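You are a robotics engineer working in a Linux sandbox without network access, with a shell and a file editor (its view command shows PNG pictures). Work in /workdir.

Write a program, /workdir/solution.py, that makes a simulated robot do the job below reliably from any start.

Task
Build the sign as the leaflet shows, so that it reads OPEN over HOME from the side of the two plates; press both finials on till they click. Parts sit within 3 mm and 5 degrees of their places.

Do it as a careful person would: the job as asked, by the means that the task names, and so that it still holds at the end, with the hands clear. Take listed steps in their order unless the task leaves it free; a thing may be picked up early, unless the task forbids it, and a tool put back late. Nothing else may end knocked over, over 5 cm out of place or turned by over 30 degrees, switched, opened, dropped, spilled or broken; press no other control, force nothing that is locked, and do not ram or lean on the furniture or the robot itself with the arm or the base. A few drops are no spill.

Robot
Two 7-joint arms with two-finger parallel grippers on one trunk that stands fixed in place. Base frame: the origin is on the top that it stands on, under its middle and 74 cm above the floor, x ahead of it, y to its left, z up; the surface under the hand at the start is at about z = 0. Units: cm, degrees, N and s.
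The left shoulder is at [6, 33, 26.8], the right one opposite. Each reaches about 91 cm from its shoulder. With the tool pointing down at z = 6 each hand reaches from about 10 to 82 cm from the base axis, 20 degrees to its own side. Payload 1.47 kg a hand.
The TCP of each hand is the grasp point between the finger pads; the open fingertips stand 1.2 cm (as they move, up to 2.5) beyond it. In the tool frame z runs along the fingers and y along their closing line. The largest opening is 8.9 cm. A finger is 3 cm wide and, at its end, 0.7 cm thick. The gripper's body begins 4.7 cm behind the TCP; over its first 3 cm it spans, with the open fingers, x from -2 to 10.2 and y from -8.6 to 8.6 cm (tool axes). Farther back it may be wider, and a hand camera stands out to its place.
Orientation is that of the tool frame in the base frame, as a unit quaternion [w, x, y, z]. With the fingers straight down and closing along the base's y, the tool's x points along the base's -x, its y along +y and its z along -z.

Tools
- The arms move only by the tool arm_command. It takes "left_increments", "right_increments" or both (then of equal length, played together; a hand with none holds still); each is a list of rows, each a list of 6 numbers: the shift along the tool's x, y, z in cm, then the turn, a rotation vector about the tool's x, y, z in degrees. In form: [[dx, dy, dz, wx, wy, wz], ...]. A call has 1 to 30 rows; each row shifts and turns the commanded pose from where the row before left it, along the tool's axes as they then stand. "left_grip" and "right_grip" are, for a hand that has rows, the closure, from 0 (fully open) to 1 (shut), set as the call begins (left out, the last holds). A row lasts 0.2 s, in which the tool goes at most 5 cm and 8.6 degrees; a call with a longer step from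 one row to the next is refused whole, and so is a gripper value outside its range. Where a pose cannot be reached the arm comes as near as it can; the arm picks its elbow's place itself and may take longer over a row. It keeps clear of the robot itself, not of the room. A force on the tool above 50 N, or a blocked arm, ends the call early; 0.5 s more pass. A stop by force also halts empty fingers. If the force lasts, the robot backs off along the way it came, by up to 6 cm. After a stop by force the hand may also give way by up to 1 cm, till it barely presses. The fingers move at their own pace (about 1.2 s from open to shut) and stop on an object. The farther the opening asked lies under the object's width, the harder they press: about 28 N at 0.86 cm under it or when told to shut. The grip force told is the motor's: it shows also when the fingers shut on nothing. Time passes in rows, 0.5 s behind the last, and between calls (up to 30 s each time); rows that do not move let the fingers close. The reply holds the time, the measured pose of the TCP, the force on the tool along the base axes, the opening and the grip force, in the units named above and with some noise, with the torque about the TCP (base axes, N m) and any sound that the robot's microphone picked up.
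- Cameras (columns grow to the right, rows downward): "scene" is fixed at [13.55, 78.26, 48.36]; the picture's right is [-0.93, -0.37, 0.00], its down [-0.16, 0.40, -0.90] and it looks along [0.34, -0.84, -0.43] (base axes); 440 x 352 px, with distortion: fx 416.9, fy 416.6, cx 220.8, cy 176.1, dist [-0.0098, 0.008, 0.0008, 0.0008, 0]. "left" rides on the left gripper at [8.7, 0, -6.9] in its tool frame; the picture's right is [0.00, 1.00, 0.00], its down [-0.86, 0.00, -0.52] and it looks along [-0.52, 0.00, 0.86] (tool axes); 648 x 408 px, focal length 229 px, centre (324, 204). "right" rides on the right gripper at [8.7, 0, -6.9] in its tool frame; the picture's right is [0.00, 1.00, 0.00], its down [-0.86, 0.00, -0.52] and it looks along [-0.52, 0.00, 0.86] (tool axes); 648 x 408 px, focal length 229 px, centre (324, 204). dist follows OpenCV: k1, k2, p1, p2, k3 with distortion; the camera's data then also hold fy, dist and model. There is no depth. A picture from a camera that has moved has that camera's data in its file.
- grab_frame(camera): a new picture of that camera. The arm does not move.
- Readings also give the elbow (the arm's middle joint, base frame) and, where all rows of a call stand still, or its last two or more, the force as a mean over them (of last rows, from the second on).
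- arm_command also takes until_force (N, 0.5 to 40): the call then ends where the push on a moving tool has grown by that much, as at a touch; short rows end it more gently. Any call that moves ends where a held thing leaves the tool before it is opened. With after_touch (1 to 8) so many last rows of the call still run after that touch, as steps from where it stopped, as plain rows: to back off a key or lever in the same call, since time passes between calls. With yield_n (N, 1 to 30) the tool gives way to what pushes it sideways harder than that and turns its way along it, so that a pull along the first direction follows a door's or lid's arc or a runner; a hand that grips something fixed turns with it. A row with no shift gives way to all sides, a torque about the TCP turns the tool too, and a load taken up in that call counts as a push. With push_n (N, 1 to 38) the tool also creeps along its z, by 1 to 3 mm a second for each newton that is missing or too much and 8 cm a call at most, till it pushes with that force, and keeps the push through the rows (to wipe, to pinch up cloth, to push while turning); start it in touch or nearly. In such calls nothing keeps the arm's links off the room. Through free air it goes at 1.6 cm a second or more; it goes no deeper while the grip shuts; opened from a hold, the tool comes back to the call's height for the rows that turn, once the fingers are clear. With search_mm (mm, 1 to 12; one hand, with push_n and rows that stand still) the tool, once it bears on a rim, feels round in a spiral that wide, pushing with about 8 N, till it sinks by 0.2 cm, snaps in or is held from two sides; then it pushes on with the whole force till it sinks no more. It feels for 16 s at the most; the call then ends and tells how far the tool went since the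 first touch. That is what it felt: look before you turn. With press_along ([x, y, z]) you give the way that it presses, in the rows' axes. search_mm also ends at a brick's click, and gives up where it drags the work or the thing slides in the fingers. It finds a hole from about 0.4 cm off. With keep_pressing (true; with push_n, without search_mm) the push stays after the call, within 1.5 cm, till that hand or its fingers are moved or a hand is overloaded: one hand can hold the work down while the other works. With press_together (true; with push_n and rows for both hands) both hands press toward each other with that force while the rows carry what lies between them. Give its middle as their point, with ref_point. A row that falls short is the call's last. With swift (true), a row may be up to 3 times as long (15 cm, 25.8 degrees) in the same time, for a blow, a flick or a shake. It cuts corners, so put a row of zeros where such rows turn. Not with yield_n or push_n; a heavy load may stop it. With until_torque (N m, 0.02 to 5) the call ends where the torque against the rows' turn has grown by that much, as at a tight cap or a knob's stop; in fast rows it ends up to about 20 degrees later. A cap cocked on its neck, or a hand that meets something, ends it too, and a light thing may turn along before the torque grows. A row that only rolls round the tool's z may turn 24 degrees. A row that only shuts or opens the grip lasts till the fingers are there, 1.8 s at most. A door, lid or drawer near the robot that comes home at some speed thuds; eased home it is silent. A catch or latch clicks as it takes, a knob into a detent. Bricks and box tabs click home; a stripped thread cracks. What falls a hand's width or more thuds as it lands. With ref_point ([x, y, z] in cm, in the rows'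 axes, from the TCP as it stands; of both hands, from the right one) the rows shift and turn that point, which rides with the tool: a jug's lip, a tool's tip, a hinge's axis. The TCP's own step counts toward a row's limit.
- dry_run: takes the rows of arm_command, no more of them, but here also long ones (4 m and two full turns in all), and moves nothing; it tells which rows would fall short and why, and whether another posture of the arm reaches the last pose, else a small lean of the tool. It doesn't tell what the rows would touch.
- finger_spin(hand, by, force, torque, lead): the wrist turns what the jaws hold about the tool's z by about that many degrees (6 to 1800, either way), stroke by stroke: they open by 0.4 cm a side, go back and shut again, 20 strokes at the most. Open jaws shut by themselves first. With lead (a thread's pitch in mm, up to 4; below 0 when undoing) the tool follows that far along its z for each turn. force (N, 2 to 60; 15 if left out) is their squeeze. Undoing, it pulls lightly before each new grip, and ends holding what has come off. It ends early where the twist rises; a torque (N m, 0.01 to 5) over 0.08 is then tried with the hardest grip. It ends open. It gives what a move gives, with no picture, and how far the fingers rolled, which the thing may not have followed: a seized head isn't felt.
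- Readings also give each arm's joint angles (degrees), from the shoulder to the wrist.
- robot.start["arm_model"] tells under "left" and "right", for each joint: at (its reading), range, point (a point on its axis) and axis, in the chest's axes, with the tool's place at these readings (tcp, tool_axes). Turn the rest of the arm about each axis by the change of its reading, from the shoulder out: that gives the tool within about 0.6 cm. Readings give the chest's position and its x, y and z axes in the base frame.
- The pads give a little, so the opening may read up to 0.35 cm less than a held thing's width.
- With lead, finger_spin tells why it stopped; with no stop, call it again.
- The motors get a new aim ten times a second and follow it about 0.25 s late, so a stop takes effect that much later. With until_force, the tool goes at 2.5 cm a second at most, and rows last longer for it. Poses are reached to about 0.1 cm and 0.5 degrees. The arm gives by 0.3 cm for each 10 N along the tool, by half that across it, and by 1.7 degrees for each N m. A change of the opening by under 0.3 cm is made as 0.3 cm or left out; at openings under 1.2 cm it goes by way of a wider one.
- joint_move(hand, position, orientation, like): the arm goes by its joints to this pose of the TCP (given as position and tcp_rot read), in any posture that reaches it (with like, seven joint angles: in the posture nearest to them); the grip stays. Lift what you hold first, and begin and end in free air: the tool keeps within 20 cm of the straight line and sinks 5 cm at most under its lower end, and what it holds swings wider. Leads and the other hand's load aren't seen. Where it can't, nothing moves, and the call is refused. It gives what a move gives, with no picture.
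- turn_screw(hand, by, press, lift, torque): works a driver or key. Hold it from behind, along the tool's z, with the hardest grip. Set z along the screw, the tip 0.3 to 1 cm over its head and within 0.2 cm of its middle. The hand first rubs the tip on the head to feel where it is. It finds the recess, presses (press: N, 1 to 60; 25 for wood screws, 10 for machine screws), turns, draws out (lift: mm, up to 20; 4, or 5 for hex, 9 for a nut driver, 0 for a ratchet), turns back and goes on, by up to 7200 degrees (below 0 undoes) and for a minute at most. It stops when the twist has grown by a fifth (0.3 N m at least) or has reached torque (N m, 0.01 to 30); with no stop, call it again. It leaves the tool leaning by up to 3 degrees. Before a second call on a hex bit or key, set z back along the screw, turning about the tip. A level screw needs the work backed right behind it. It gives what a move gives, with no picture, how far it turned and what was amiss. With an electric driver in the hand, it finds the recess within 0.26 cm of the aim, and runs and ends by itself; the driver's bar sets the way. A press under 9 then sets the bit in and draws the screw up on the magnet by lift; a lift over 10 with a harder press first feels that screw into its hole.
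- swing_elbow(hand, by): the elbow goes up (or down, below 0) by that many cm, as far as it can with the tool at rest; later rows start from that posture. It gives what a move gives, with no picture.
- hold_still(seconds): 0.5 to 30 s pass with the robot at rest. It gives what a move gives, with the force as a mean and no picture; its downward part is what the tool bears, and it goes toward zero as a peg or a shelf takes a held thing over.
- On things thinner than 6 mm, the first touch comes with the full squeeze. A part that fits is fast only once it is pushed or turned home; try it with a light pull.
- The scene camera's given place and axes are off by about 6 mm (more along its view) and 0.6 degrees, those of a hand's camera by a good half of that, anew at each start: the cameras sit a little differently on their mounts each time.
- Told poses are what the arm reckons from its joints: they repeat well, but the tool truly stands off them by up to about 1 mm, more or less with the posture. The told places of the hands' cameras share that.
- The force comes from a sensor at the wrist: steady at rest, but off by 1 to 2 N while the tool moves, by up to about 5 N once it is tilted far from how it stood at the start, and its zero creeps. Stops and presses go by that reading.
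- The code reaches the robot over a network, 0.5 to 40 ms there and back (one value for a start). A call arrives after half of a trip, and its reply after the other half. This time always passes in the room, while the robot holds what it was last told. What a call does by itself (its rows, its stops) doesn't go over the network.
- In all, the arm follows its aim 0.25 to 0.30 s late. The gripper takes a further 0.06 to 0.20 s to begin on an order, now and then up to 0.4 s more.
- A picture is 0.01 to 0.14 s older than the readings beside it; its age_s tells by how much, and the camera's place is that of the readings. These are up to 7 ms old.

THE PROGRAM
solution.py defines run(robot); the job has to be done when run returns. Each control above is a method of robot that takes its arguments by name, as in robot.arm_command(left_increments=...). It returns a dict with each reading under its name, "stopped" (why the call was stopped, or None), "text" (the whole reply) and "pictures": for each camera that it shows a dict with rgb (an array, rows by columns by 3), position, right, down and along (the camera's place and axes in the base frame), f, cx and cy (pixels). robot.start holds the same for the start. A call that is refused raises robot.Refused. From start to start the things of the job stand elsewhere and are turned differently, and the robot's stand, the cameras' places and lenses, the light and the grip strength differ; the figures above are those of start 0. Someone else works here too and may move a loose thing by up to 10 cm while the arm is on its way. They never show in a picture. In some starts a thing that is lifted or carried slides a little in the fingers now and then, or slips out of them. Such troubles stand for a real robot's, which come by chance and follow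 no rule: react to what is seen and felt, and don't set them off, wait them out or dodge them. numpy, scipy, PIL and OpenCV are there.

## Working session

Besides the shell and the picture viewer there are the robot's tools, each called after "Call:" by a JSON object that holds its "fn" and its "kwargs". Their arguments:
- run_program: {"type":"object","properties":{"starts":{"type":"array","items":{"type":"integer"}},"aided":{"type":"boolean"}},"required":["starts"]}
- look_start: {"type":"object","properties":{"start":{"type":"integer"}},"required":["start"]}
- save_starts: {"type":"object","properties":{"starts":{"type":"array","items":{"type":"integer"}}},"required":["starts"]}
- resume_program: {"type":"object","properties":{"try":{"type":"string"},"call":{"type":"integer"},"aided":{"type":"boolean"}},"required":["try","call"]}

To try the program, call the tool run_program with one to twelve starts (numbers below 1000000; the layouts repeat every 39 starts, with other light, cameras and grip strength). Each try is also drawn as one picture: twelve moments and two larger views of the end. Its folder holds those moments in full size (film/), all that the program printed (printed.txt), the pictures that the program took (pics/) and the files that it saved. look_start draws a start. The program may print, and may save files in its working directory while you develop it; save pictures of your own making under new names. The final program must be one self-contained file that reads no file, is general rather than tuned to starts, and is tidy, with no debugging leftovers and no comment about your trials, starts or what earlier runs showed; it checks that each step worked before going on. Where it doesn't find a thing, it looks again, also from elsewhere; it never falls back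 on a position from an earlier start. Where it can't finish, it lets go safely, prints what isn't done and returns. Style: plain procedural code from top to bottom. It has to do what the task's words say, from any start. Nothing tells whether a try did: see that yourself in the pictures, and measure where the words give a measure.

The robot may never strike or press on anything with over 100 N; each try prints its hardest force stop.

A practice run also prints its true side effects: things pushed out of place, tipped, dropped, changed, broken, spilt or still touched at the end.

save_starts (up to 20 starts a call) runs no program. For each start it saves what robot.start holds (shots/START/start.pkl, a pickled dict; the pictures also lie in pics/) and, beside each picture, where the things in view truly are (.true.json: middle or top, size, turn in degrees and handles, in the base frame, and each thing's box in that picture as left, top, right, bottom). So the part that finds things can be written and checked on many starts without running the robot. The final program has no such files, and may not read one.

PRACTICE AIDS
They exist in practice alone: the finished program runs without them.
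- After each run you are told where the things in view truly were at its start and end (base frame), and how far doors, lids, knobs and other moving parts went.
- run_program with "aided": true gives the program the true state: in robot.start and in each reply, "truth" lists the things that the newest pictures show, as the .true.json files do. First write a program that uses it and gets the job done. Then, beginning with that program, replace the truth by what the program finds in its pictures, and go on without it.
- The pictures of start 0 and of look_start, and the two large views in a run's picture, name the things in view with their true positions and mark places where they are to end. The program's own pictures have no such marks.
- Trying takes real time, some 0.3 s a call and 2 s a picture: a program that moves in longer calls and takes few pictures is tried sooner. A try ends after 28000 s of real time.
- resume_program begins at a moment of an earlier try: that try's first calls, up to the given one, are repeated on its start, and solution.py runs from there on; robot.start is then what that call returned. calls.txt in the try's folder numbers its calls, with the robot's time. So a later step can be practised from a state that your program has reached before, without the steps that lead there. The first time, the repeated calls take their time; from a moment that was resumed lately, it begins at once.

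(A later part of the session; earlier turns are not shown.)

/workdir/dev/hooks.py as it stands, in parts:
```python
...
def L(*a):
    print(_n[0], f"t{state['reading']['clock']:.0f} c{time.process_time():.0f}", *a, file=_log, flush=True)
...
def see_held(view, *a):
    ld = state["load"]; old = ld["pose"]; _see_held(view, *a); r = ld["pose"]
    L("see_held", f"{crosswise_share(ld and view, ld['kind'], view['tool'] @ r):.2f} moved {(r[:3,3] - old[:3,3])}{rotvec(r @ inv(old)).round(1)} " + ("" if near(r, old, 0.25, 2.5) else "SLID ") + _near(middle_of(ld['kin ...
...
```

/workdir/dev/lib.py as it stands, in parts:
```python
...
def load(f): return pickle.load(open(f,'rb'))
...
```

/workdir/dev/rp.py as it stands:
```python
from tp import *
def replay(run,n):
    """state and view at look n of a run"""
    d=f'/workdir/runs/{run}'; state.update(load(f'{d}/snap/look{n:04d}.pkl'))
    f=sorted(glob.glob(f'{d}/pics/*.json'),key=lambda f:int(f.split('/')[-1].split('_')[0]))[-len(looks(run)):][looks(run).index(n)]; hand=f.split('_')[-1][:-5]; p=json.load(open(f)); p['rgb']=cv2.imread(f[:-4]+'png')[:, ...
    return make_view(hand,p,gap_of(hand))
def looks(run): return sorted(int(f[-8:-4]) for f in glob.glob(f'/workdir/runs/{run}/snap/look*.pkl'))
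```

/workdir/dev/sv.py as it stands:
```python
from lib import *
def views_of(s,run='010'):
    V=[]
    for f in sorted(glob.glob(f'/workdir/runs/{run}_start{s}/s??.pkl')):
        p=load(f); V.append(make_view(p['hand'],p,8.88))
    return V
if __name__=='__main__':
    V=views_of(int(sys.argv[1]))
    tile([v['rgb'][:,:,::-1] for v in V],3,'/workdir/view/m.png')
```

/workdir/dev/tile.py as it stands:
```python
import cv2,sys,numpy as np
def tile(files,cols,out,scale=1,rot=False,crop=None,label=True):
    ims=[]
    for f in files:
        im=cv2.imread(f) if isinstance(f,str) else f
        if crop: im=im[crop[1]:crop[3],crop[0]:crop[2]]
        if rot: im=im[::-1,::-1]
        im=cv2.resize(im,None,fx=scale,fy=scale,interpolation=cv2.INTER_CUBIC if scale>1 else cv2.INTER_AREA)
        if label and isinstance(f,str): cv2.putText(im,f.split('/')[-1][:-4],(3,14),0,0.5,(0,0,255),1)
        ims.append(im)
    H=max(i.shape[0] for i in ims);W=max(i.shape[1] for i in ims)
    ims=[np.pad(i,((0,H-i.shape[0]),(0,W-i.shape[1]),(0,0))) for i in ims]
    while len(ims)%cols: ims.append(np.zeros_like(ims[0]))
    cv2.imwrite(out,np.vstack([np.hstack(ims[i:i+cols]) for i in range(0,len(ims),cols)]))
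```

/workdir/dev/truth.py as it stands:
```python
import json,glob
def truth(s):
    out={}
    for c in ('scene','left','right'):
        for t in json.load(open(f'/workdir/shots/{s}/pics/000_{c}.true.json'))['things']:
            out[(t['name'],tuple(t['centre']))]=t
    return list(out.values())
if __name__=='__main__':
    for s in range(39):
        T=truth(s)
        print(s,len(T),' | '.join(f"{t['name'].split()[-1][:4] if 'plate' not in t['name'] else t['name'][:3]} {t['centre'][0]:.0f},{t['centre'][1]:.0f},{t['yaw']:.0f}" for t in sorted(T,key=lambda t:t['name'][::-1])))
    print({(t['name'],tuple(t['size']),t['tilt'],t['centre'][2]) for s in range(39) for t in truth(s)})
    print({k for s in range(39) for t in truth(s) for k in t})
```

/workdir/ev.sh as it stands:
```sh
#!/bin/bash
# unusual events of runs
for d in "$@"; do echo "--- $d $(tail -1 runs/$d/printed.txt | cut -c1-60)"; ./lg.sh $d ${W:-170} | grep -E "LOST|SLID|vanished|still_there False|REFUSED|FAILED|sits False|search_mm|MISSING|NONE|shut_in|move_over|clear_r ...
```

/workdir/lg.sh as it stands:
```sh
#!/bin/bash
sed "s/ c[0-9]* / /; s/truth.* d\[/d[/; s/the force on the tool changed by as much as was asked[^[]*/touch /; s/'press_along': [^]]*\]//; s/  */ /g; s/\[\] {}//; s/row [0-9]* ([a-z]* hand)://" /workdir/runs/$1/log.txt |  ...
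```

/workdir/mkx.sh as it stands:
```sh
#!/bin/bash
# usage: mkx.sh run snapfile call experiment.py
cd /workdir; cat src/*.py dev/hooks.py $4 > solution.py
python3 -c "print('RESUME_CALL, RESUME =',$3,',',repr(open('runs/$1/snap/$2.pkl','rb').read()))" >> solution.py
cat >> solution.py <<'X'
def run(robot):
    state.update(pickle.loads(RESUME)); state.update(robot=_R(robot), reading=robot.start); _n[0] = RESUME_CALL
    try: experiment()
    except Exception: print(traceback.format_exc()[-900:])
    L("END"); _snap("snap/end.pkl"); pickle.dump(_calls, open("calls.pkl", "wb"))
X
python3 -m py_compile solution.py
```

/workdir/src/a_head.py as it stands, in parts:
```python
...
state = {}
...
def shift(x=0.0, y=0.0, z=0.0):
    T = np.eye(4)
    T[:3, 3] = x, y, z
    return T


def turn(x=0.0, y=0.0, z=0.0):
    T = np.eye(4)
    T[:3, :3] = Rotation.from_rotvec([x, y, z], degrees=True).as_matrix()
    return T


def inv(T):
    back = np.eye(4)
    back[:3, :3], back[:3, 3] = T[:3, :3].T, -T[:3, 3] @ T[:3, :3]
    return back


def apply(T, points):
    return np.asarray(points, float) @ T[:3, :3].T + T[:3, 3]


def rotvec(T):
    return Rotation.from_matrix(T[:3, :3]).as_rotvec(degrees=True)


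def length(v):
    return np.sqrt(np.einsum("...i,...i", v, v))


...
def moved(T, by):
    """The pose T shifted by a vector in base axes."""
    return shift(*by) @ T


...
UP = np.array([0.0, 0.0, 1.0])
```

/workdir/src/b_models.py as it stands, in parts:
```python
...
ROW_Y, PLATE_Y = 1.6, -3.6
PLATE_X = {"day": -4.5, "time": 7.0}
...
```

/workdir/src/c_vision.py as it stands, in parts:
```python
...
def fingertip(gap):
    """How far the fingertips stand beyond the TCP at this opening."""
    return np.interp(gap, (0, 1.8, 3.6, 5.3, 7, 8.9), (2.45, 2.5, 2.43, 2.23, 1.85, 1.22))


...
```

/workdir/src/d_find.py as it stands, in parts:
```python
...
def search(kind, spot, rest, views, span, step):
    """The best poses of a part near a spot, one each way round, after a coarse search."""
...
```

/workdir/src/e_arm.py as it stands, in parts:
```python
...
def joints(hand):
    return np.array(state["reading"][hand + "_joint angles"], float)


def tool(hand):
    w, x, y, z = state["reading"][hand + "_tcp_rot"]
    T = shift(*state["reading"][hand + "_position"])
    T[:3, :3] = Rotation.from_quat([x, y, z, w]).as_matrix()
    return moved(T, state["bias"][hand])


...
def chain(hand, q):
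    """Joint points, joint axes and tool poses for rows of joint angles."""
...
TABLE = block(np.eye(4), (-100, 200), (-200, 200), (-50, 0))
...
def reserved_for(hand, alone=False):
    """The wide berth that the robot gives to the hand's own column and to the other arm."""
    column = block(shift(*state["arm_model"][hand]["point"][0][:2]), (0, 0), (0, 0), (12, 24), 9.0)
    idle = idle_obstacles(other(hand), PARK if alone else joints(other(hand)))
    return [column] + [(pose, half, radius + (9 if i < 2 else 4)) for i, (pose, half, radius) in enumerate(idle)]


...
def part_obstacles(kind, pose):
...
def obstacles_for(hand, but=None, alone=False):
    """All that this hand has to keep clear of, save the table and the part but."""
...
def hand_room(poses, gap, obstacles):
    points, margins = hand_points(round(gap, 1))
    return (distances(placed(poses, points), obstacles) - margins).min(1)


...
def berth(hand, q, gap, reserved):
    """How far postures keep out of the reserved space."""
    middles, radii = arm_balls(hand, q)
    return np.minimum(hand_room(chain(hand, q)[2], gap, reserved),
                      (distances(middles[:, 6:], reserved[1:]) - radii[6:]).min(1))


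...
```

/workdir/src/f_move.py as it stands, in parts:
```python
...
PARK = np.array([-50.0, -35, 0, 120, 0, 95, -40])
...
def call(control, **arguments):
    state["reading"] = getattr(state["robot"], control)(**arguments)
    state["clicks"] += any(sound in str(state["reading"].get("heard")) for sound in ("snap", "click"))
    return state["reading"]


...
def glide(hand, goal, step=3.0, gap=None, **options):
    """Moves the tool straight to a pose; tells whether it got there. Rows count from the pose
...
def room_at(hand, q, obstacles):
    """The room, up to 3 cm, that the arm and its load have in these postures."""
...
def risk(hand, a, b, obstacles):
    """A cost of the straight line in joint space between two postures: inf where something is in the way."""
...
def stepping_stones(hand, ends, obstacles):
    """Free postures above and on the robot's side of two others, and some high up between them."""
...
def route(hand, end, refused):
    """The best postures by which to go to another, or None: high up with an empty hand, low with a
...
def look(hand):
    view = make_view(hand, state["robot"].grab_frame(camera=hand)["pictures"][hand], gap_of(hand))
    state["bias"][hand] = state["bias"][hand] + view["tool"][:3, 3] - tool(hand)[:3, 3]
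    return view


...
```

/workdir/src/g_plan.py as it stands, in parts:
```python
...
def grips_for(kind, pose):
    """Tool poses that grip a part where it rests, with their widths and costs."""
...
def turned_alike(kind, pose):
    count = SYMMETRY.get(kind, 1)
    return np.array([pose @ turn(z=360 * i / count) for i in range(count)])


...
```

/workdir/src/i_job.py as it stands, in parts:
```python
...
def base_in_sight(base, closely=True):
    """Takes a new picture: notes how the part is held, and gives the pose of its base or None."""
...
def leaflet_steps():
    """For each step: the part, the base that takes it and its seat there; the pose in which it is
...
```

```bash
cd /workdir && ./lg.sh 026_start63 200 | sed -n '/STEP 11/,/STEP 12/p' | grep -E "see_held|see_sign|still_there True" | cut -c1-150; cat dev/t36.py; ./lg.sh 026_start63 200 | grep -E "rail|finial" | grep sits
```

```text
322 t559 still_there True P 0.68 [23.89 20.75 -0. ] d[ 0.21 0.05 -0.05] yaw 31.0 tilt 0
324 t560 still_there True P 0.59 [23.79 20.77 0. ] d[ 0.31 0.03 -0.05] yaw 31.0 tilt 0
326 t563 still_there True P 0.62 [23.79 20.76 0. ] d[ 0.31 0.04 -0.05] yaw 31.0 tilt 0
329 t566 see_held 0.59 moved [ 0.05 -0.01 -0.05][ 0. 0. -0.] d[ 0.19 -0.04 -0.03] yaw 30.0 tilt 0
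332 t570 see_held 0.54 moved [-0.12 -0.01 0.28][ 0. -0.6 -0. ] SLID d[ 0.06 -0.3 0.34] yaw -89.0 tilt 0
332 t570 see_sign 0.87 of 1198 [-0.3 0.07 -0.02][ 0.3 0.1 -0.1]
334 t571 see_held 0.64 moved [0. 0. 0.][ 0. 0. -0.] d[ 0.13 -0.24 0.35] yaw -89.0 tilt 0
334 t571 see_sign 0.90 of 1209 [ 0.02 0. -0.01][0.2 0.1 0. ]
336 t573 see_held 0.58 moved [-0. -0. 0.][ 0. -0. -0.] d[ 0.13 -0.27 0.25] yaw -89.0 tilt 0
336 t573 see_sign 0.90 of 1230 [-0.01 0.01 0.01][0.1 0.1 0. ]
342 t595 see_held 0.45 moved [ 0.18 -0. -0.03][ 0. 0.4 -0. ] d[ 0.08 -0.17 0.36] yaw -89.0 tilt 5
342 t595 see_sign 0.87 of 1212 [ 0.04 0.01 -0.04][0. 0.1 0. ]
344 t597 see_held 0.44 moved [-0. -0. 0.][-0. 0. 0.] d[ 0.06 -0.2 0.32] yaw -89.0 tilt 5
344 t597 see_sign 0.90 of 1206 [-0. -0.03 0.05][ 0. 0.2 -0. ]
346 t598 see_held 0.48 moved [0. 0. 0.][ 0. -0. 0.] d[ 0.1 -0.18 0.34] yaw -89.0 tilt 5
346 t598 see_sign 0.89 of 1219 [ 0.03 -0.01 0.05][0. 0.1 0. ]
352 t620 see_held 0.40 moved [ 0.09 -0.02 -0.06][ 0.1 0.3 -0. ] d[ 0.09 -0.12 0.31] yaw -89.0 tilt 9
352 t620 see_sign 0.88 of 1177 [-0.03 -0. 0.01][-0.1 0.1 0. ]
354 t622 see_held 0.40 moved [0. 0. 0.][ 0. -0. 0.] d[ 0.13 -0.1 0.37] yaw -89.0 tilt 9
354 t622 see_sign 0.89 of 1175 [-0. 0. 0.05][-0. 0.1 -0. ]
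356 t623 see_held 0.42 moved [ 0. 0. -0.][-0. -0. -0.] d[ 0.05 -0.14 0.38] yaw -89.0 tilt 9
356 t623 see_sign 0.88 of 1210 [-0.01 0.04 0.06][-0. 0.1 0. ]
362 t647 see_sign 0.90 of 1247 [-0.09 0.01 0.14][0. 0.1 0. ]
from rp import *
ims=[]
for a in sys.argv[1:]:
    R,n=a.split(':'); n=int(n)
    v=replay(R,n); items=[(p['kind'],p['pose']) for p in state['parts'] if p['pose'] is not None]
    if state.get('load'): items.append((state['load']['kind'],v['tool']@state['load']['pose']))
    im=draw(v,items,1).copy(); cv2.putText(im,a,(5,20),0,.6,(0,0,255),2); ims.append(im)
tile(ims,2,'/workdir/view/m.png')
231 t420 sits True rail 0.89 [-0.04 0.01 -0.06][-1.3 0.3 0. ] d[0.17 0.22 0. ] yaw 91.0 tilt 0
257 t460 sits True finial 0.79 [0. 0. 0.21][-0.1 0.1 0. ] d[-0.01 0.06 0.2 ] yaw 152.0 tilt 0
290 t511 sits True finial 0.69 [0.01 0.02 0.24][ 0.1 -0.2 0. ] d[0.03 0.11 0.1 ] yaw -42.0 tilt 0
```

```bash
cd /workdir/dev && export OMP_NUM_THREADS=1 OPENBLAS_NUM_THREADS=1; python3 t36.py 026_start63:329 026_start63:336 026_start63:356 026_start63:362
```

```text
(no output)
```

View /workdir/view/m.png

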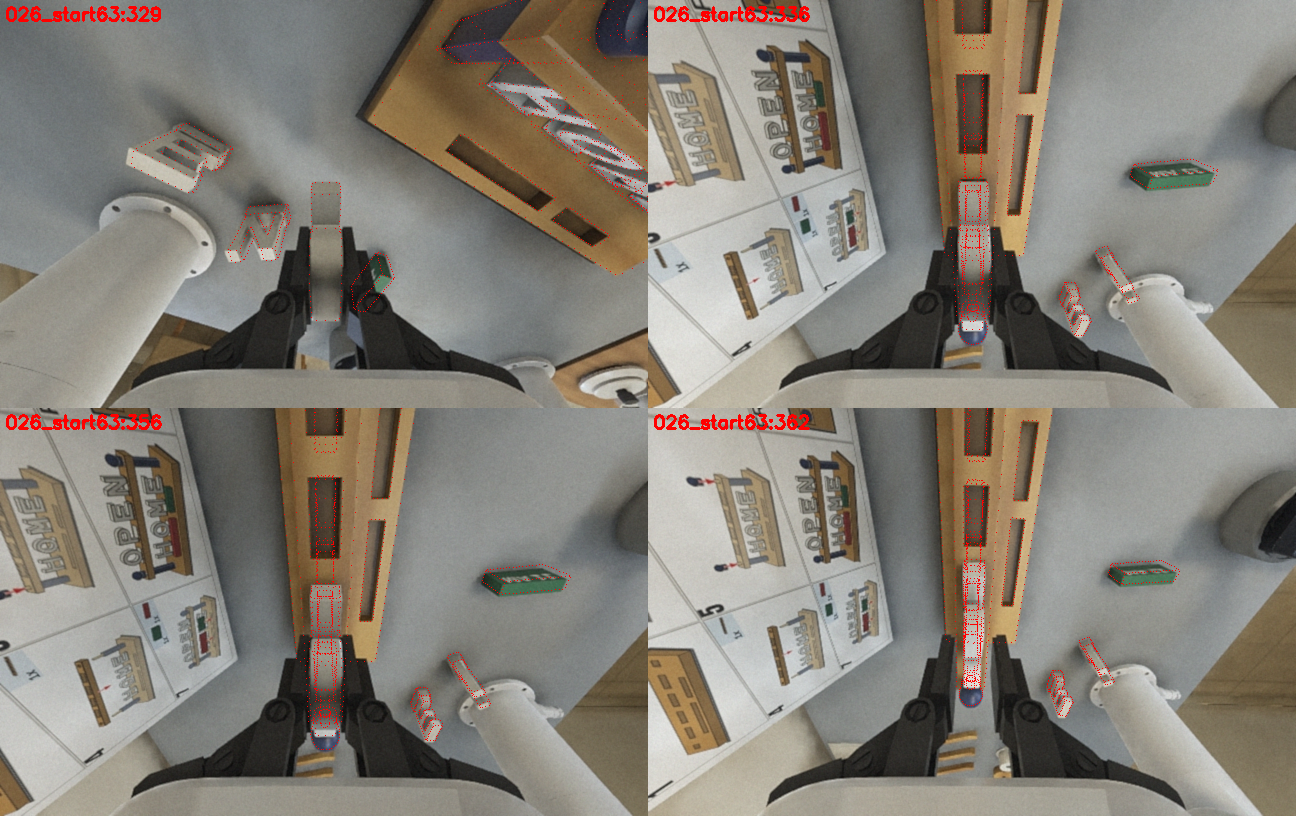

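```bash
cd /workdir && ./lg.sh 026_start67 200 | sed -n '/STEP 14/,$p' | grep -v -E "REFUSED|see_sign|still_there True" | cut -c1-175 | head -44; echo; ./lg.sh 026_start63 200 | sed -n '/STEP 14/,$p' | grep -v -E "REFUSED|see_sign|still_there True" | cut -c1-175 | head -24
```

```text
375 t666 === STEP 14 day
375 t666 plan_carry day right cost 5.3 grip [-0.42 -0. 5.44][ -0. 150. 0.] out [0. 0. 8.]
388 t684 see_held 0.89 moved [ 0.03 -0.01 0.01][-0.1 -0.1 -0. ] d[ 0.13 -0.09 0.07] yaw 105.0 tilt 0
388 t684 take day True
392 t693 see_held 0.69 moved [ 0.03 -0. -0.04][-0. -0.1 0. ] d[0.11 0.01 0.06] yaw -91.0 tilt 20
394 t695 see_held 0.72 moved [0. 0. 0.][ 0. 0. -0.] d[0.14 0. 0.03] yaw -91.0 tilt 20
396 t696 see_held 0.51 moved [0. 0. 0.][0. 0. 0.] d[ 0.14 -0.02 0.05] yaw -91.0 tilt 20
398 t697 arm_command r {'until_force': 5} stop:  touch [31.87, -31.01, 8.24] F [0.2, -0.5, -0.2] gap 1.61 [] {'stopped in row 4 (right hand)': "the force on the tool changed b
398 t699 above [ 0.07 -0.02 0.35]
399 t699 arm_command r {'push_n': 8, 'search_mm': 3, } stop:  it sank and bears again, or is held from two sides; the com [31.61, -31.08, 7.6] F [0.0, -0.5, 1.5] gap 1.61 [] {
399 t712 above [-0.19 -0.09 -0.29]
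399 t712 feel_in True
401 t713 arm_command r {'until_force': 4} stop: None [32.42, -31.14, 7.34] F [-1.8, 0.0, 0.7] gap 2.2 
403 t716 sits True day 0.81 [-0.02 0. -0. ][ 1.2 0. -0.1] d[ 0.09 -0.01 0. ] yaw -92.0 tilt 0
403 t716 confirm day True
403 t716 === STEP 15 time
403 t716 plan_carry time right cost 3.3 grip [-0.18 0. 5.31][ -0. 165. 0.] out [0. 0. 8.]
415 t734 see_held 0.78 moved [-0.06 0. 0.04][-0.1 0.1 -0. ] d[ 0.05 -0.09 0.04] yaw 99.0 tilt 1
415 t734 take time True
421 t745 see_held 0.74 moved [-0. -0. 0.03][-0.1 0.3 -0. ] d[ 0.04 -0.05 0.07] yaw 89.0 tilt 19
423 t746 see_held 0.73 moved [ 0. 0. -0.][ 0. -0. -0.] d[ 0.08 -0.12 -0. ] yaw 89.0 tilt 19
425 t748 see_held 0.78 moved [ 0. 0. -0.][-0. -0. -0.] d[ 0.07 -0.11 0.07] yaw 89.0 tilt 19
427 t749 arm_command r {'until_force': 5} stop:  touch [31.49, -43.17, 8.15] F [-0.2, 0.1, 0.7] gap 1.61 [] {'stopped in row 4 (right hand)': "the force on the tool changed by
427 t750 above [ 0.02 -0.03 0.45]
428 t750 arm_command r {'push_n': 8, 'search_mm': 3, } stop: None [31.16, -42.98, 7.38] F [6.8, -5.5, 3.3] gap 1.64 [] {'the right tool went since the first touch': [-0.42, 0.
428 t767 above [-0.31 0.16 -0.32]
428 t767 feel_in True
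430 t769 arm_command r {'until_force': 4} stop: None [31.48, -42.58, 6.68] F [0.1, -0.4, -0.4] gap 2.2 
432 t773 sits False time 0.04 [ 0. -0. 0.07][ 0.4 -0.4 -0.2] d[-0.44 0.03 1.1 ] yaw 88.0 tilt 24
436 t780 sits False time 0.23 [-0.02 0.02 -0.18][-0.9 -0.3 0.1] d[-0.44 -0.06 1.1 ] yaw 88.0 tilt 24
440 t789 sits False time 0.31 [ 0.02 0.02 -0.21][-0.6 0.7 -0.1] d[-0.42 -0.01 1.1 ] yaw 88.0 tilt 24
448 t801 locate 4v time MISSING
475 t842 locate 16v time MISSING
502 t883 locate 28v time MISSING
529 t922 locate 40v time MISSING
529 t922 find_again ['time'] False near [ 32.92 -42.92 2.96] fallen True
529 t922 confirm time False
555 t961 locate 12v time MISSING
581 t999 locate 24v time MISSING
607 t1038 locate 36v time MISSING
608 t1042 END

569 t760 === STEP 14 day
569 t760 plan_carry day right cost 1.6 grip [-0.18 -0. 5.31][ -0. 165. 0.] out [0. 0. 8.]
580 t772 see_held 0.85 moved [-0.04 0.01 -0.02][-0. -0.1 0.1] d[ 0.06 -0.04 -0.01] yaw 46.0 tilt 0
580 t772 take day True
585 t787 see_held 0.83 moved [0.01 0. 0.01][-0.1 -0.3 -0. ] d[ 0.15 -0.03 -0.05] yaw -89.0 tilt 20
587 t788 see_held 0.85 moved [-0. -0. -0.][ 0. -0. -0.] d[ 0.11 -0. 0.03] yaw -89.0 tilt 20
589 t790 see_held 0.87 moved [0. 0. 0.][-0. 0. 0.] d[ 0.14 -0.01 -0.07] yaw -89.0 tilt 20
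591 t791 arm_command r {'until_force': 5} stop:  touch [30.61, 7.67, 8.16] F [-0.4, -1.1, -1.0] gap 1.6 [] {'stopped in row 4 (right hand)': "the force on the tool changed by 
591 t792 above [ 0.01 -0.03 0.34]
592 t792 arm_command r {'push_n': 8, 'search_mm': 3, } stop:  it sank and bears again, or is held from two sides; the com [30.36, 7.51, 7.59] F [0.4, 0.3, -0.3] gap 1.6 [] {'t
592 t806 above [-0.24 -0.19 -0.23]
592 t806 feel_in True
594 t808 arm_command r {'until_force': 4} stop:  touch [30.68, 7.51, 7.49] F [-0.5, -0.8, -0.6] gap 2.19 [] {'stopped in row 5 (right hand)': "the force on the tool changed by
596 t811 sits False day 0.38 [ 0.03 -0.03 0.08][0.8 0.7 0.3] d[-0.05 -0.09 1.1 ] yaw -89.0 tilt 13
600 t817 sits False day 0.30 [ 0.03 -0.03 -0.13][ 1.3 0.2 -0.1] d[-0.16 -0.04 1.1 ] yaw -89.0 tilt 13
607 t831 sits False day 0.57 [ 0.01 -0.02 0.46][2.9 1.2 0.1] d[-0.14 0.17 1.1 ] yaw -89.0 tilt 13
607 t831 confirm day False
607 t831 plan_carry day none
607 t831 stopovers 24
607 t831 plan_carry day none
607 t831 move_over day False
607 t831 clear_round day False
609 t843 END
```

```bash
cd /workdir/dev && export OMP_NUM_THREADS=1 OPENBLAS_NUM_THREADS=1; cat > t41.py <<'EOF'
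from rp import *
import re
def tp(txt,n,hand):
    b=txt.split(f'#{n} ')[1].split('\n#')[0]
    p=eval(re.search(hand+r'_position: (.*)',b).group(1)); w,x,y,z=eval(re.search(hand+r'_tcp_rot: (.*)',b).group(1)); g=float(re.search(hand+r'_finger_gap: (.*)',b).group(1))
    T=shift(*p); T[:3,:3]=Rotation.from_quat([x,y,z,w]).as_matrix(); F=eval(re.search(hand+r'_contact_force: (.*)',b).group(1)); M=eval(re.search(hand+r'_moment: (.*)',b).group(1))
    return moved(T,state['bias'][hand]),g,F,M
for a in sys.argv[1:]:
    R,n=a.split(':'); n=int(n); state.update(load(f'/workdir/runs/{R}/snap/look{n:04d}.pkl')); hand=state['load']['hand']
    txt=open(f'/workdir/runs/{R}/texts.txt').read(); P=state['parts'][0]['pose']
    obs=[b for p in state['seated'] for b in part_obstacles(p['kind'],p['pose'])]
    print(a)
    for k in range(n+1,n+6):
        T,g,F,M=tp(txt,k,hand); L=inv(P)@T; pl=L@state['load']['pose']
        print(k,'plate',pl[:3,3].round(2),'lean',round(np.degrees(np.arcsin(pl[2,1]*np.sign(pl[1,1]))),1),'tip',apply(L,(0,0,fingertip(g))).round(2),'gap',g,'F',(np.array(F)@P[:3,:3]).round(1),'M',(np.array(M)@P[:3,:3]).round(2),'room',hand_room(T[None],g,obs).round(2))
EOF
python3 t41.py 026_start63:589 026_start67:396 026_start67:425; grep -A32 "^#428 " ../runs/026_start67/texts.txt | grep -v -E "^left|chest" | cut -c1-250
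```

```text
026_start63:589
590 plate [-4.52 -3.37  3.51] lean 19.9 tip [-4.07 -4.35  6.22] gap 1.6 F [ 0.7 -0.3 -1. ] M [0.09 0.08 0.  ] room [1.39]
591 plate [-4.49 -3.39  3.16] lean 19.8 tip [-4.04 -4.37  5.87] gap 1.6 F [ 1.1 -0.4 -1. ] M [0.07 0.06 0.01] room [1.17]
592 plate [-4.44 -3.49  2.64] lean 21.5 tip [-3.93 -4.55  5.31] gap 1.6 F [-0.3  0.4 -0.3] M [ 0.06  0.05 -0.04] room [1.44]
593 plate [-4.44 -3.49  2.64] lean 21.5 tip [-3.93 -4.55  5.32] gap 2.19 F [ 0.6 -0.1 -0.6] M [ 0.06  0.06 -0.01] room [1.2]
594 plate [-4.44 -2.82  2.7 ] lean 25.7 tip [-3.93 -4.07  5.29] gap 2.19 F [ 0.8 -0.5 -0.6] M [0.12 0.07 0.02] room [1.36]
026_start67:396
397 plate [-4.52 -3.27  3.36] lean 20.0 tip [-3.62 -4.39  6.47] gap 1.61 F [ 0.2  0.2 -0.1] M [-0.02  0.08  0.  ] room [0.92]
398 plate [-4.5  -3.27  3.1 ] lean 20.0 tip [-3.6  -4.39  6.21] gap 1.61 F [ 0.5  0.2 -0.2] M [-0.01  0.05 -0.01] room [0.82]
399 plate [-4.39 -3.45  2.49] lean 20.9 tip [-3.51 -4.61  5.59] gap 1.61 F [0.5 0.  1.5] M [0.04 0.15 0.03] room [1.12]
400 plate [-4.39 -3.46  2.48] lean 20.9 tip [-3.51 -4.63  5.59] gap 2.2 F [0.3 0.  0.2] M [0.01 0.08 0.01] room [0.86]
401 plate [-4.37 -2.05  2.49] lean 27.7 tip [-3.48 -3.58  5.44] gap 2.2 F [ 0.  -1.8  0.7] M [-0.03  0.05  0.01] room [0.67]
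026_start67:425
426 plate [ 7.03 -3.33  3.39] lean 20.1 tip [ 6.66 -4.34  6.12] gap 1.61 F [-0.   0.3 -0.3] M [-0.03  0.03  0.  ] room [1.29]
427 plate [ 7.03 -3.33  3.18] lean 20.0 tip [ 6.66 -4.34  5.91] gap 1.61 F [-0.1 -0.2  0.7] M [-0.01  0.04 -0.01] room [1.13]
428 plate [ 6.67 -3.43  2.51] lean 22.9 tip [ 6.4  -4.58  5.2 ] gap 1.64 F [5.3 6.9 3.3] M [ 0.32 -0.   -0.38] room [1.46]
429 plate [ 6.67 -3.43  2.51] lean 22.9 tip [ 6.4  -4.59  5.21] gap 2.2 F [ 0.3  0.4 -0.4] M [-0.04  0.09  0.02] room [1.2]
430 plate [ 6.18 -2.65  2.05] lean 28.6 tip [ 5.96 -4.08  4.62] gap 2.2 F [ 0.4  0.1 -0.4] M [0.02 0.08 0.02] room [1.45]
#428 arm_command
clock: 767.3
right_position: [31.16, -42.98, 7.38]
right_tcp_rot: [-0.24, 0.707, -0.664, 0.039]
right_contact_force: [6.8, -5.5, 3.3]
right_mean force: [-0.1, -0.37, 7.0]
right_moment: [-0.01, -0.32, -0.38]
right_finger_gap: 1.64
right_grasp_force: 28.2
right_joint angles: [-28.7, -25.2, -6.8, 173.0, 48.5, 32.7, 9.7]
right_elbow: [-1.1, -29.8, 55.48]
right joints allow a turn about the tool's z of: [170.0, -260.0]
the right tool went since the first touch: [-0.42, 0.18, -0.73]
#429 arm_command
clock: 769.3
```

```bash
cd /workdir && grep REFUSED runs/026_start67/log.txt | cut -c1-30; sed -n '393,397p' runs/026_start67/calls.txt; cat > dev/x1.py <<'EOF'
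def experiment():
    step = leaflet_steps()[13]; load = state["load"]; hand = load["hand"]
    P = state["parts"][0]["pose"]
    cands = turned_alike("day", step["entry"])
    entry = min(cands, key=lambda e: length(rotvec(inv(P @ e) @ tool(hand) @ load["pose"])))
    shown = base_in_sight(step["base"])
    for dy in (0, -0.15):
        out = []
        for dx in (-0.2, -0.12, -0.06, 0, 0.06, 0.12, 0.2):
            goal = shown @ shift(dx, dy) @ entry @ inv(load["pose"])
            glide(hand, moved(goal, 0.8 * UP), 0.5)
            M0 = np.array(state["reading"][hand + "_moment"]); F0 = np.array(state["reading"][hand + "_contact_force"])
            glide(hand, moved(goal, -0.05 * UP), 0.1)
            call("hold_still", seconds=0.5)
            r = state["reading"]; R = shown[:3, :3]
            print(dx, dy, (inv(shown) @ tool(hand) @ load["pose"])[:3, 3], "F", (r[hand + "_contact_force"] - F0) @ R, "M", (r[hand + "_moment"] - M0) @ R)
            glide(hand, moved(goal, 0.8 * UP), 0.5)
            see_held(look(hand))
EOF
./mkx.sh 026_start67 look0396 396 dev/x1.py
```

```text
335 t610 c216 REFUSED joint_mo
393 694.9 s grab_frame
394 696.3 s arm_command
395 696.3 s grab_frame
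396 697.4 s arm_command
397 698.7 s arm_command
```

Call:
{"fn": "resume_program", "kwargs": {"try": "026_start67", "call": 395}}

```text
start 67: the program ran to its end; ended at 770 s after 71 calls; force stops 0; side effects: sign day is still touched; picture: runs/027_start67/film.png
truly, at the start (base frame, cm): sign plinth middle [36.9, -36.0, 1.5], turned -92.0 degrees; letter rail middle [24.8, -34.4, 1.1], turned -91.0 degrees; block letter middle [31.7, -2.9, 3.4], turned 104.0 degrees; block letter middle [23.8, -9.0, 3.4], turned -59.0 degrees; block letter middle [13.0, -13.0, 3.4], turned -62.0 degrees; block letter middle [37.0, -6.8, 3.4], turned 79.0 degrees; block letter middle [37.9, 4.4, 3.4], turned -123.0 degrees; block letter middle [46.3, -4.7, 3.4], turned 11.0 degrees; block letter middle [17.4, -22.2, 3.4], turned -71.0 degrees; block letter middle [50.5, -13.9, 3.4], turned 38.0 degrees; sign post middle [40.9, -64.6, 0.9], turned 86.0 degrees; sign post middle [55.6, -59.4, 0.9], turned 78.0 degrees; day plate middle [14.4, -57.0, 1.8], turned 105.0 degrees; time plate middle [50.0, -42.0, 1.8], turned 99.0 degrees; ball finial middle [27.1, -55.0, 1.3], turned 97.0 degrees; ball finial middle [32.7, -60.2, 1.3], turned -43.0 degrees
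truly, at the end (base frame, cm): sign plinth middle [36.9, -35.9, 1.5], turned -92.0 degrees; letter rail middle [38.5, -36.0, 11.9], turned -92.0 degrees; block letter middle [38.7, -26.7, 4.8], turned -92.0 degrees; block letter middle [38.5, -32.9, 4.8], turned 88.0 degrees; block letter middle [38.4, -39.1, 4.8], turned 88.0 degrees; block letter middle [38.2, -45.3, 4.8], turned -92.0 degrees; block letter middle [38.2, -45.4, 14.8], turned 88.0 degrees; block letter middle [38.4, -39.1, 14.8], turned 88.0 degrees; block letter middle [38.6, -32.9, 14.8], turned 88.0 degrees; block letter middle [38.8, -26.7, 14.8], turned 88.0 degrees; sign post middle [38.0, -51.0, 7.9], turned 179.0 degrees; sign post middle [38.9, -21.0, 7.9], turned -92.0 degrees; day plate middle [32.9, -31.3, 5.3], turned -91.0 degrees; time plate middle [50.0, -42.0, 1.8], turned 99.0 degrees; ball finial middle [38.9, -21.0, 14.8], turned 104.0 degrees; ball finial middle [38.0, -51.0, 14.8], turned -47.0 degrees
-0.2 0 [-4.74 -3.23  2.98] F [ 2.26 -2.15  8.2 ] M [ 0.02  0.1  -0.03]
-0.12 0 [-4.72 -3.28  3.09] F [ 0.59 -3.3  10.3 ] M [0.03 0.18 0.03]
-0.06 0 [-4.49 -3.24  3.12] F [ 3.92 -4.41 14.2 ] M [-0.01 -0.01 -0.12]
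0 0 [-4.48 -3.29  3.1 ] F [ 2.93 -4.74 13.9 ] M [ 0.01 -0.17 -0.2 ]
0.06 0 [-4.51 -3.36  2.94] F [ 0.82 -4.59  8.5 ] M [-0.01  0.02  0.16]
0.12 0 [-4.37 -3.36  2.81] F [-0.27 -1.11  2.2 ] M [ 0.03 -0.1  -0.03]
0.2 0 [-4.47 -3.13  2.96] F [-1.76 -1.66  7.  ] M [-0.   -0.2  -0.09]
-0.2 -0.15 [-4.73 -3.36  2.93] F [ 2.1  -0.05  6.3 ] M [ 0.06  0.09 -0.09]
-0.12 -0.15 [-4.69 -3.41  3.05] F [ 2.71 -4.14 14.6 ] M [-0.04  0.01 -0.08]
-0.06 -0.15 [-4.66 -3.4   3.12] F [ 3.42 -4.63 14.3 ] M [ 0.02  0.04 -0.1 ]
0 -0.15 [-4.51 -3.33  3.13] F [ 3.31 -4.33 13.6 ] M [ 0.03 -0.03 -0.  ]
0.06 -0.15 [-4.34 -3.49  2.81] F [-0.65 -1.72  4.6 ] M [ 0.01 -0.21 -0.1 ]
0.12 -0.15 [-4.41 -3.54  2.78] F [ 0.21 -0.3   0.8 ] M [-0.09 -0.03 -0.09]
0.2 -0.15 [-4.4  -3.53  2.77] F [-1.02 -2.83  1.6 ] M [-0.15 -0.03 -0.17]
```

```bash
cd /workdir && ./lg.sh 026_start65 200 | sed -n '/STEP 13/,$p' | cut -c1-175 | head -20; ./lg.sh 026_start61 170 | grep -E "LOST|thud|vanished|still_there False" | head -5; for s in 63 64 65 66 67; do X="REFUSED|search_mm|feel_in|FAILED|MISSING|sits False" W=130 ./ev.sh 026_start$s; done
```

```text
444 t777 === STEP 13 N
444 t777 plan_carry N left cost 0.0 grip [ 0. -0. 6.19][-180. -0. 0.] out [0. 0. 8.]
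448 t784 still_there True N 0.74 [42.8 28.25 0. ] d[-0. 0.05 -0.05] yaw -29.0 tilt 0
450 t786 still_there True N 0.71 [42.8 28.27 0. ] d[ 0. 0.03 -0.05] yaw -29.0 tilt 0
452 t788 still_there True N 0.78 [42.82 28.27 0. ] d[-0.02 0.03 -0.05] yaw -29.0 tilt 0
454 t790 arm_command l {} stop:  the held thing left the tool; the commanded pose is now the [42.65, 28.27, 14.18] F [-0.2, -0.5, -0.8] gap 0.0 [] {'stopped in row 6 (left han
454 t791 holding LOST N gap 0.0 at [42.75 28.23 14.17]
454 t791 holding LOST N gap 0.0 at [42.75 28.23 14.17]
465 t807 locate 4v N[45.6 -6.1 -0. ]0.49/24
470 t830 locate 5v N[65.8 7.9 0.9]0.41/1028
470 t830 find_again ['N'] True near [42.75 28.23 14.17] fallen True
470 t830 give_up_load None
470 t830 take N False
470 t830 plan_carry N none
470 t830 stopovers 24
470 t830 plan_carry N none
470 t830 move_over N False
470 t830 clear_round N False
472 t859 END
--- 026_start63 Not done: day, time
264 t473 press finial None
332 t570 see_held 0.54 moved [-0.12 -0.01 0.28][ 0. -0.6 -0. ] SLID d[ 0.06 -0.3 0.34] yaw -89.0 tilt 0
607 t831 move_over day False
607 t831 clear_round day False
--- 026_start64 The sign is built.
117 t253 see_held 0.82 moved [ 0.48 0.01 -0.3 ][-0. 8. -0.] SLID d[ 0.03 0.04 -0.04] yaw 90.0 tilt 9
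270 t535 move_over finial True
301 t589 press finial None
377 t712 move_over E True
--- 026_start65 Not done: N, day, time
92 t174 see_held 0.42 moved [-1.13 -0. -0.92][-0. 0.1 0. ] SLID d[ 0.07 -1.52 -3.43] yaw -85.0 tilt 7
95 t177 see_held 0.73 moved [ 0.54 0. -0.21][ 0. 22.1 -0. ] SLID d[-0.02 -2.48 -3.35] yaw -90.0 tilt 3
97 t179 see_held 0.41 moved [ 0.94 -0.01 1.39][ 0.1 -0.3 -0. ] SLID d[-0.07 -1.49 -0.41] yaw -90.0 tilt 0
105 t203 see_held 0.83 moved [ 2.22 0.03 -1.26][-0.1 15. 0.1] SLID d[-0.04 0.01 -0.08] yaw -90.0 tilt 14
177 t323 holding LOST post gap 0.0 at [ 38.33 -30.65 11.28]
188 t337 give_up_load None
203 t369 see_held 0.81 moved [-0.13 0.01 0.44][ 0. -2.2 -0. ] SLID d[0.12 0.13 0.04] yaw 90.0 tilt 1
279 t502 press finial None
283 t511 still_there False finial 0.38 [ 28.57 -25.62 1.15] d[-0.23 -0.43 0. ] yaw -124.0 tilt 85
338 t604 see_held 0.46 moved [-0.22 0. 0.24][-0. 0.1 0. ] SLID d[0.08 0.41 0.06] yaw 90.0 tilt 0
369 t683 give_up_load None
454 t791 holding LOST N gap 0.0 at [42.75 28.23 14.17]
470 t830 give_up_load None
470 t830 move_over N False
470 t830 clear_round N False
--- 026_start66 Not done: P, E, N, day, time
149 t271 move_over post True
256 t454 see_held 0.78 moved [-0.27 -0. -0.35][ 0. -0.3 0. ] SLID d[-0.13 -0.03 -0.11] yaw -105.0 tilt 83
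262 t464 give_up_load None
291 t511 press finial None
353 t599 holding LOST P gap 0.0 at [24.73 23.93 14.51]
368 t624 give_up_load None
421 t672 move_over P True
--- 026_start67 Not done: time
175 t344 move_over post True
```

```bash
cd /workdir/dev && export OMP_NUM_THREADS=1 OPENBLAS_NUM_THREADS=1; cat tp.py lib.py | head -50; ls ../runs/026_start61/snap | head -24 | tr '\n' ' '; cat > t42.py <<'EOF'
from rp import *
n=[k for k in looks('026_start61') if k<=47][-1]
state.update(load(f'/workdir/runs/026_start61/snap/look{n:04d}.pkl'))
q=joints('left'); print(n,q,tool('left')[:3,3],joints('right'))
obs=obstacles_for('left')+[TABLE]
print([ (i,round(float(room_at('left',q[None],[o])[0]),1)) for i,o in enumerate(obs) if room_at('left',q[None],[o])[0]<3], berth('left',q[None],8.9,reserved_for('left')))
end=np.r_[PARK[:6],q[6]]
for k in range(4):
    st=stepping_stones('left',np.array([q,end]),obs); print(len(st),[np.isfinite(risk('left',q,s,obs)) for s in st].count(True), route('left',end,[]) is not None)
EOF
python3 t42.py; sed -n '44,50p' ../runs/026_start61/calls.txt
```

```text
from lib import *
from truth import truth
from sv import views_of
def lying(c,yaw,back,tilt=90):
    return shift(*c)@turn(z=yaw)@turn(y=-tilt)@shift(z=-back)@turn(z=180)
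def pose_of(t,letter=None):
    n=t['name'];c=t['centre'];flat=shift(c[0],c[1],0)@turn(z=t['yaw'])
    if n=='sign plinth': return 'plinth',flat
    if n=='letter rail': return 'rail',flat
    if n=='day plate': return 'day',flat
    if n=='time plate': return 'time',flat
    if n=='sign post': return 'post',lying(c,t['yaw'],6.5)
    if n=='ball finial': return 'finial',lying([c[0],c[1],1.32],t['yaw'],1.7,85)
    if n=='sign leaflet': return 'leaflet',flat@shift(y=-9.65)
    if n=='block letter': return letter,flat
def layout(s):
    s%=39
    lists=[json.load(open(f'/workdir/shots/{s}/pics/000_{c}.true.json'))['things'] for c in ('scene','left','right')]
    lists+=[load(f) for f in glob.glob(f'/workdir/runs/010_start{s}/truth*.pkl')]
    L=[[t for t in l if t['name']=='block letter'] for l in lists]
    best=max(L,key=len); seen={}
    for l in lists:
        for t in l: seen[(t['name'],tuple(t['centre']))]=t
    extra=[t for t in seen.values() if t['name']=='block letter' and t['centre'] not in [b['centre'] for b in best]]
    out=[pose_of(t) for t in seen.values() if t['name']!='block letter' and pose_of(t)]
    letters=best+extra; names='HOMEOPEN'
    if s==7: letters=best[:2]+extra+best[2:] if False else letters
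    return out+[pose_of(t,k) for t,k in zip(letters,names)],len(best)
if __name__=='__main__':
    print([(s,len(layout(s)[0]),layout(s)[1]) for s in range(39) if layout(s)[1]!=8 or len(layout(s)[0])!=16])
import glob,pickle,sys,json,time
sys.path.insert(0,'/workdir/dev')
for f in sorted(glob.glob('/workdir/src/*.py')): exec(compile(open(f).read(),f,'exec'),globals())
from tile import tile
np.set_printoptions(legacy="1.25",precision=3,suppress=True,linewidth=200)
def load(f): return pickle.load(open(f,'rb'))
def reset(): state['missed']=[]; state['dice']=np.random.default_rng(0); state['sides']=[-44,46]; state['bias']={h:np.zeros(3) for h in HANDS}; state['leaflet']=None; state['camera_error']={h:np.eye(4) for h in HANDS}
reset()
def pview(f,hand):
    p=load(f); return make_view(hand,p,p['read'][hand+'_finger_gap'] if 'read' in p else 8.88)
def draw(view,items,scale=2,crop=None,mask=False,half=60):
    im=cv2.resize(np.ascontiguousarray(view['rgb'][:,:,::-1]),None,fx=scale,fy=scale,interpolation=cv2.INTER_CUBIC)
    if mask: im[cv2.resize(view['free'],None,fx=scale,fy=scale,interpolation=0)==0,2]=120
    for kind,T in items:
        P,D=outline(kind,apply(inv(T),camera_of(view)[:3,3])); px,d=project(view,apply(T,P))
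        for u in px[(d>3)&(abs(px).max(1)<2000)]: cv2.circle(im,tuple(np.int32(np.round((u+.5)*scale-.5))),0 if scale<3 else 1,(0,0,255) if kind!='day' else (0,255,255),-1)
    if crop is not None:
        c=np.int32(project(view,np.array(crop))[0]*scale); im=np.pad(im,((600,600),(600,600),(0,0))); c=np.clip(c,0,[648*scale,408*scale])+600; h=half*scale
        im=im[c[1]-h:c[1]+h,c[0]-h:c[0]+h]
    return im
end.pkl look0004.pkl look0006.pkl look0008.pkl look0010.pkl look0012.pkl look0014.pkl look0016.pkl look0018.pkl look0020.pkl look0022.pkl look0024.pkl look0026.pkl look0029.pkl look0031.pkl look0034.pkl look0036.pkl look0038.pkl look0041.pkl look0047.pkl look0054.pkl look0056.pkl look0058.pkl look0060.pkl 47 [ 40.6  54.8   1.5  55.8 -25.7 107.6 -33.1] [53.161  5.722 12.661] [ -46.3  -35.    -2.3  119.9   -1.4   95.1 -130.4]
[(0, 2.8)] [22.5]
29 6 False
29 8 True
27 7 True
36 9 False
44 117.0 s joint_move
45 118.9 s joint_move
46 121.0 s joint_move
47 121.1 s grab_frame
48 153.5 s joint_move
49 156.4 s joint_move
50 158.9 s joint_move
```

```bash
cd /workdir/dev && export OMP_NUM_THREADS=1 OPENBLAS_NUM_THREADS=1; cat >> t42.py <<'EOF'
print(state['leaflet'][:3,3],state['sides'])
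st=np.r_[[q,end],stepping_stones('left',np.array([q,end]),obs)]
E=np.array([[np.isfinite(risk('left',a,b,obs)) for b in st] for a in st])
for s,e in zip(st,E): print(s.round(0),chain('left',s)[2][0,:3,3].round(0),''.join('#' if x else '.' for x in e))
EOF
python3 t42.py | tail -38 | cut -c1-130
```

```text
[(0, 2.8)] [22.5]
29 6 False
29 8 True
27 7 True
36 9 False
[ 45.886 -38.614  -0.   ] (-44, 46)
[ 41.  55.   2.  56. -26. 108. -33.] [53.  6. 13.] #.#.#####...............#.......
[-50. -35.   0. 120.   0.  95. -33.] [24. 55. 40.] .#.....#.###############.#######
[ 42.  54.   0.  43. -27. 120. -40.] [53.  6. 22.] #.#.###.#...............#.......
[ 41.   4.   6.  93. -24. 122. -34.] [36. 16. 37.] ...#...#..##.##.##...#....###.#.
[ 41.  54.   1.  53. -26. 111. -35.] [53.  6. 16.] #.#.#####...............#.......
[ 41.  53.   1.  49. -26. 115. -37.] [53.  6. 19.] #.#.###.#...............#.......
[ 42.  54.   0.  41. -27. 121. -40.] [53.  6. 23.] #.#.###.#...............#.......
[ 41. -35.   0. 120.   0.  95. -33.] [28. 14. 40.] ##.##..#########################
[ 41. -10.   0. 115.   0.  75. -33.] [38.  5. 31.] #.#.#####...............#...#...
[-50. -31.   0. 109.   0. 103. -33.] [24. 55. 45.] .#.....#.###############.#######
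[-50. -48.   0. 118.   0. 111. -33.] [18. 47. 45.] .#.#...#.###############.#######
[-50. -63.   0. 121.   0. 122. -33.] [11. 40. 45.] .#.#...#.###############.#######
[-50. -31.   0. 109.   0. 103. -33.] [24. 55. 45.] .#.....#.###############.#######
[-50. -48.   0. 118.   0. 111. -33.] [18. 47. 45.] .#.#...#.###############.#######
[-50. -63.   0. 121.   0. 122. -33.] [11. 40. 45.] .#.#...#.###############.#######
[-50. -31.   0. 109.   0. 103. -33.] [24. 55. 45.] .#.....#.###############.#######
[-50. -48.   0. 118.   0. 111. -33.] [18. 47. 45.] .#.#...#.###############.#######
[-50. -63.   0. 121.   0. 122. -33.] [11. 40. 45.] .#.#...#.###############.#######
[-50. -33.   0. 114.   0.  99. -33.] [24. 55. 43.] .#.....#.###############.#######
[-50. -31.   0. 107.   0. 104. -33.] [24. 55. 46.] .#.....#.###############.#######
[-50. -27.   0.  96.   0. 110. -33.] [24. 55. 50.] .#.....#.###############.#######
[-50. -50.   0. 122.   0. 108. -33.] [18. 47. 43.] .#.#...#.###############.#######
[-50. -27.   0.  96.   0. 110. -33.] [24. 55. 50.] .#.....#.###############.#######
[-50. -35.   0. 120.   0.  95. -33.] [24. 55. 40.] .#.....#.###############.#######
[ 30.  35.  19.  85. -34.  86. -97.] [51.  3. 15.] #.#.#####...............#.......
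[-46. -27. -19.  99.  22. 106. -34.] [25. 57. 51.] .#.....#.###############.#######
[ -50.  -42.   15.  117.   10.  109. -100.] [28. 40. 42.] .#.#...#.###############.#######
[ 12.  -2.  15.  86.  -8. 154.  57.] [25. 26. 48.] .#.#...#.###############.#######
[ -5. -52.  -6.  92.  27.  96.  44.] [24. 28. 70.] .#.#...#################.#######
[-49. -37.   2. 110.  17. 105.   2.] [29. 46. 47.] .#.....#.###############.#######
[ 27. -15.  -2. 103.   9. 101.  41.] [36. 14. 40.] .#.#...#.###############.#######
[  8.   3.  -3.  82. -13.  95. -23.] [54. 34. 42.] .#.....#.###############.#######
```

```bash
cd /workdir/dev && export OMP_NUM_THREADS=1 OPENBLAS_NUM_THREADS=1; cat > t43.py <<'EOF'
from rp import *
state.update(load('/workdir/runs/026_start67/snap/look0396.pkl'))
P=state['parts'][0]['pose']; obs=[b for p in state['seated'] for b in part_obstacles(p['kind'],p['pose'])]
for kind in ('day','time'):
    G,W,C=grips_for(kind,np.eye(4))
    for g,w,c in zip(G,W,C):
        if w>2 or g[1,1]<0 and 0: continue
        if abs(apply(g,(0,0,2.5))[0])>1.5 : continue
        out=[]
        for th in (20,17,15,12,10):
            t=np.radians(th); d=(1.7-1.6*np.cos(t))/np.tan(t); E=P@shift(PLATE_X[kind],PLATE_Y-0.85+d*np.tan(t)+0.8*np.cos(t),3-d+0.8*np.sin(t))@turn(x=th)
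            out.append([hand_room((E@g)[None],gap,obs)[0] for gap in (1.6,2.2)])
        if kind=='day': print(kind,g[:3,3].round(1),rotvec(g).round(0),np.round(out,1).tolist())
EOF
python3 t43.py
```

```text
day [0. 0. 5.] [  0. 180.   0.] [[1.2, 0.9], [0.6, 0.4], [0.3, -0.0], [-0.3, -0.4], [-0.6, -0.6]]
day [0. 0. 5.] [180.   0.   0.] [[1.2, 0.9], [0.6, 0.4], [0.3, -0.0], [-0.3, -0.4], [-0.6, -0.6]]
day [0.2 0.  5.3] [  -0. -165.   -0.] [[1.2, 0.9], [0.6, 0.3], [0.2, -0.0], [-0.3, -0.4], [-0.6, -0.6]]
day [0.2 0.  5.3] [-178.   -0.   23.] [[1.2, 0.9], [0.6, 0.3], [0.2, -0.0], [-0.3, -0.4], [-0.6, -0.6]]
day [-0.2  0.   5.3] [  0. 165.   0.] [[1.2, 1.0], [0.6, 0.4], [0.3, -0.0], [-0.2, -0.4], [-0.6, -0.6]]
day [-0.2  0.   5.3] [178.   0.  23.] [[1.2, 1.0], [0.6, 0.4], [0.3, -0.0], [-0.2, -0.4], [-0.6, -0.6]]
day [0.4 0.  5.4] [  -0. -150.   -0.] [[1.0, 0.7], [0.5, 0.2], [0.1, -0.2], [-0.4, -0.7], [-0.7, -1.0]]
day [0.4 0.  5.4] [-174.   -0.   47.] [[1.0, 0.7], [0.5, 0.2], [0.1, -0.2], [-0.4, -0.7], [-0.7, -1.0]]
day [-0.4  0.   5.4] [  0. 150.   0.] [[1.0, 0.7], [0.5, 0.2], [0.2, -0.1], [-0.3, -0.6], [-0.7, -1.0]]
day [-0.4  0.   5.4] [174.   0.  47.] [[1.0, 0.7], [0.5, 0.2], [0.2, -0.1], [-0.3, -0.6], [-0.7, -1.0]]
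day [0.7 0.  5.4] [  -0. -135.   -0.] [[0.7, 0.4], [0.2, -0.1], [-0.1, -0.4], [-0.6, -0.8], [-0.8, -1.0]]
day [0.7 0.  5.4] [-166.   -0.   69.] [[0.7, 0.4], [0.2, -0.1], [-0.1, -0.4], [-0.6, -0.8], [-0.8, -1.0]]
day [-0.7  0.   5.4] [  0. 135.   0.] [[0.7, 0.4], [0.3, -0.0], [-0.0, -0.3], [-0.5, -0.7], [-0.7, -1.0]]
day [-0.7  0.   5.4] [166.   0.  69.] [[0.7, 0.4], [0.3, -0.0], [-0.0, -0.3], [-0.5, -0.7], [-0.7, -1.0]]
day [0.9 0.  5.1] [  -0. -120.   -0.] [[0.2, -0.0], [-0.1, -0.4], [-0.3, -0.4], [-0.6, -0.8], [-0.8, -0.8]]
day [0.9 0.  5.1] [-156.   -0.   90.] [[0.2, -0.0], [-0.1, -0.4], [-0.3, -0.5], [-0.6, -0.8], [-0.8, -0.8]]
day [-0.9  0.   5.1] [  0. 120.   0.] [[0.3, 0.0], [0.0, -0.3], [-0.2, -0.4], [-0.5, -0.7], [-0.8, -0.8]]
day [-0.9  0.   5.1] [156.   0.  90.] [[0.3, 0.0], [-0.0, -0.3], [-0.2, -0.3], [-0.5, -0.7], [-0.8, -0.8]]
```

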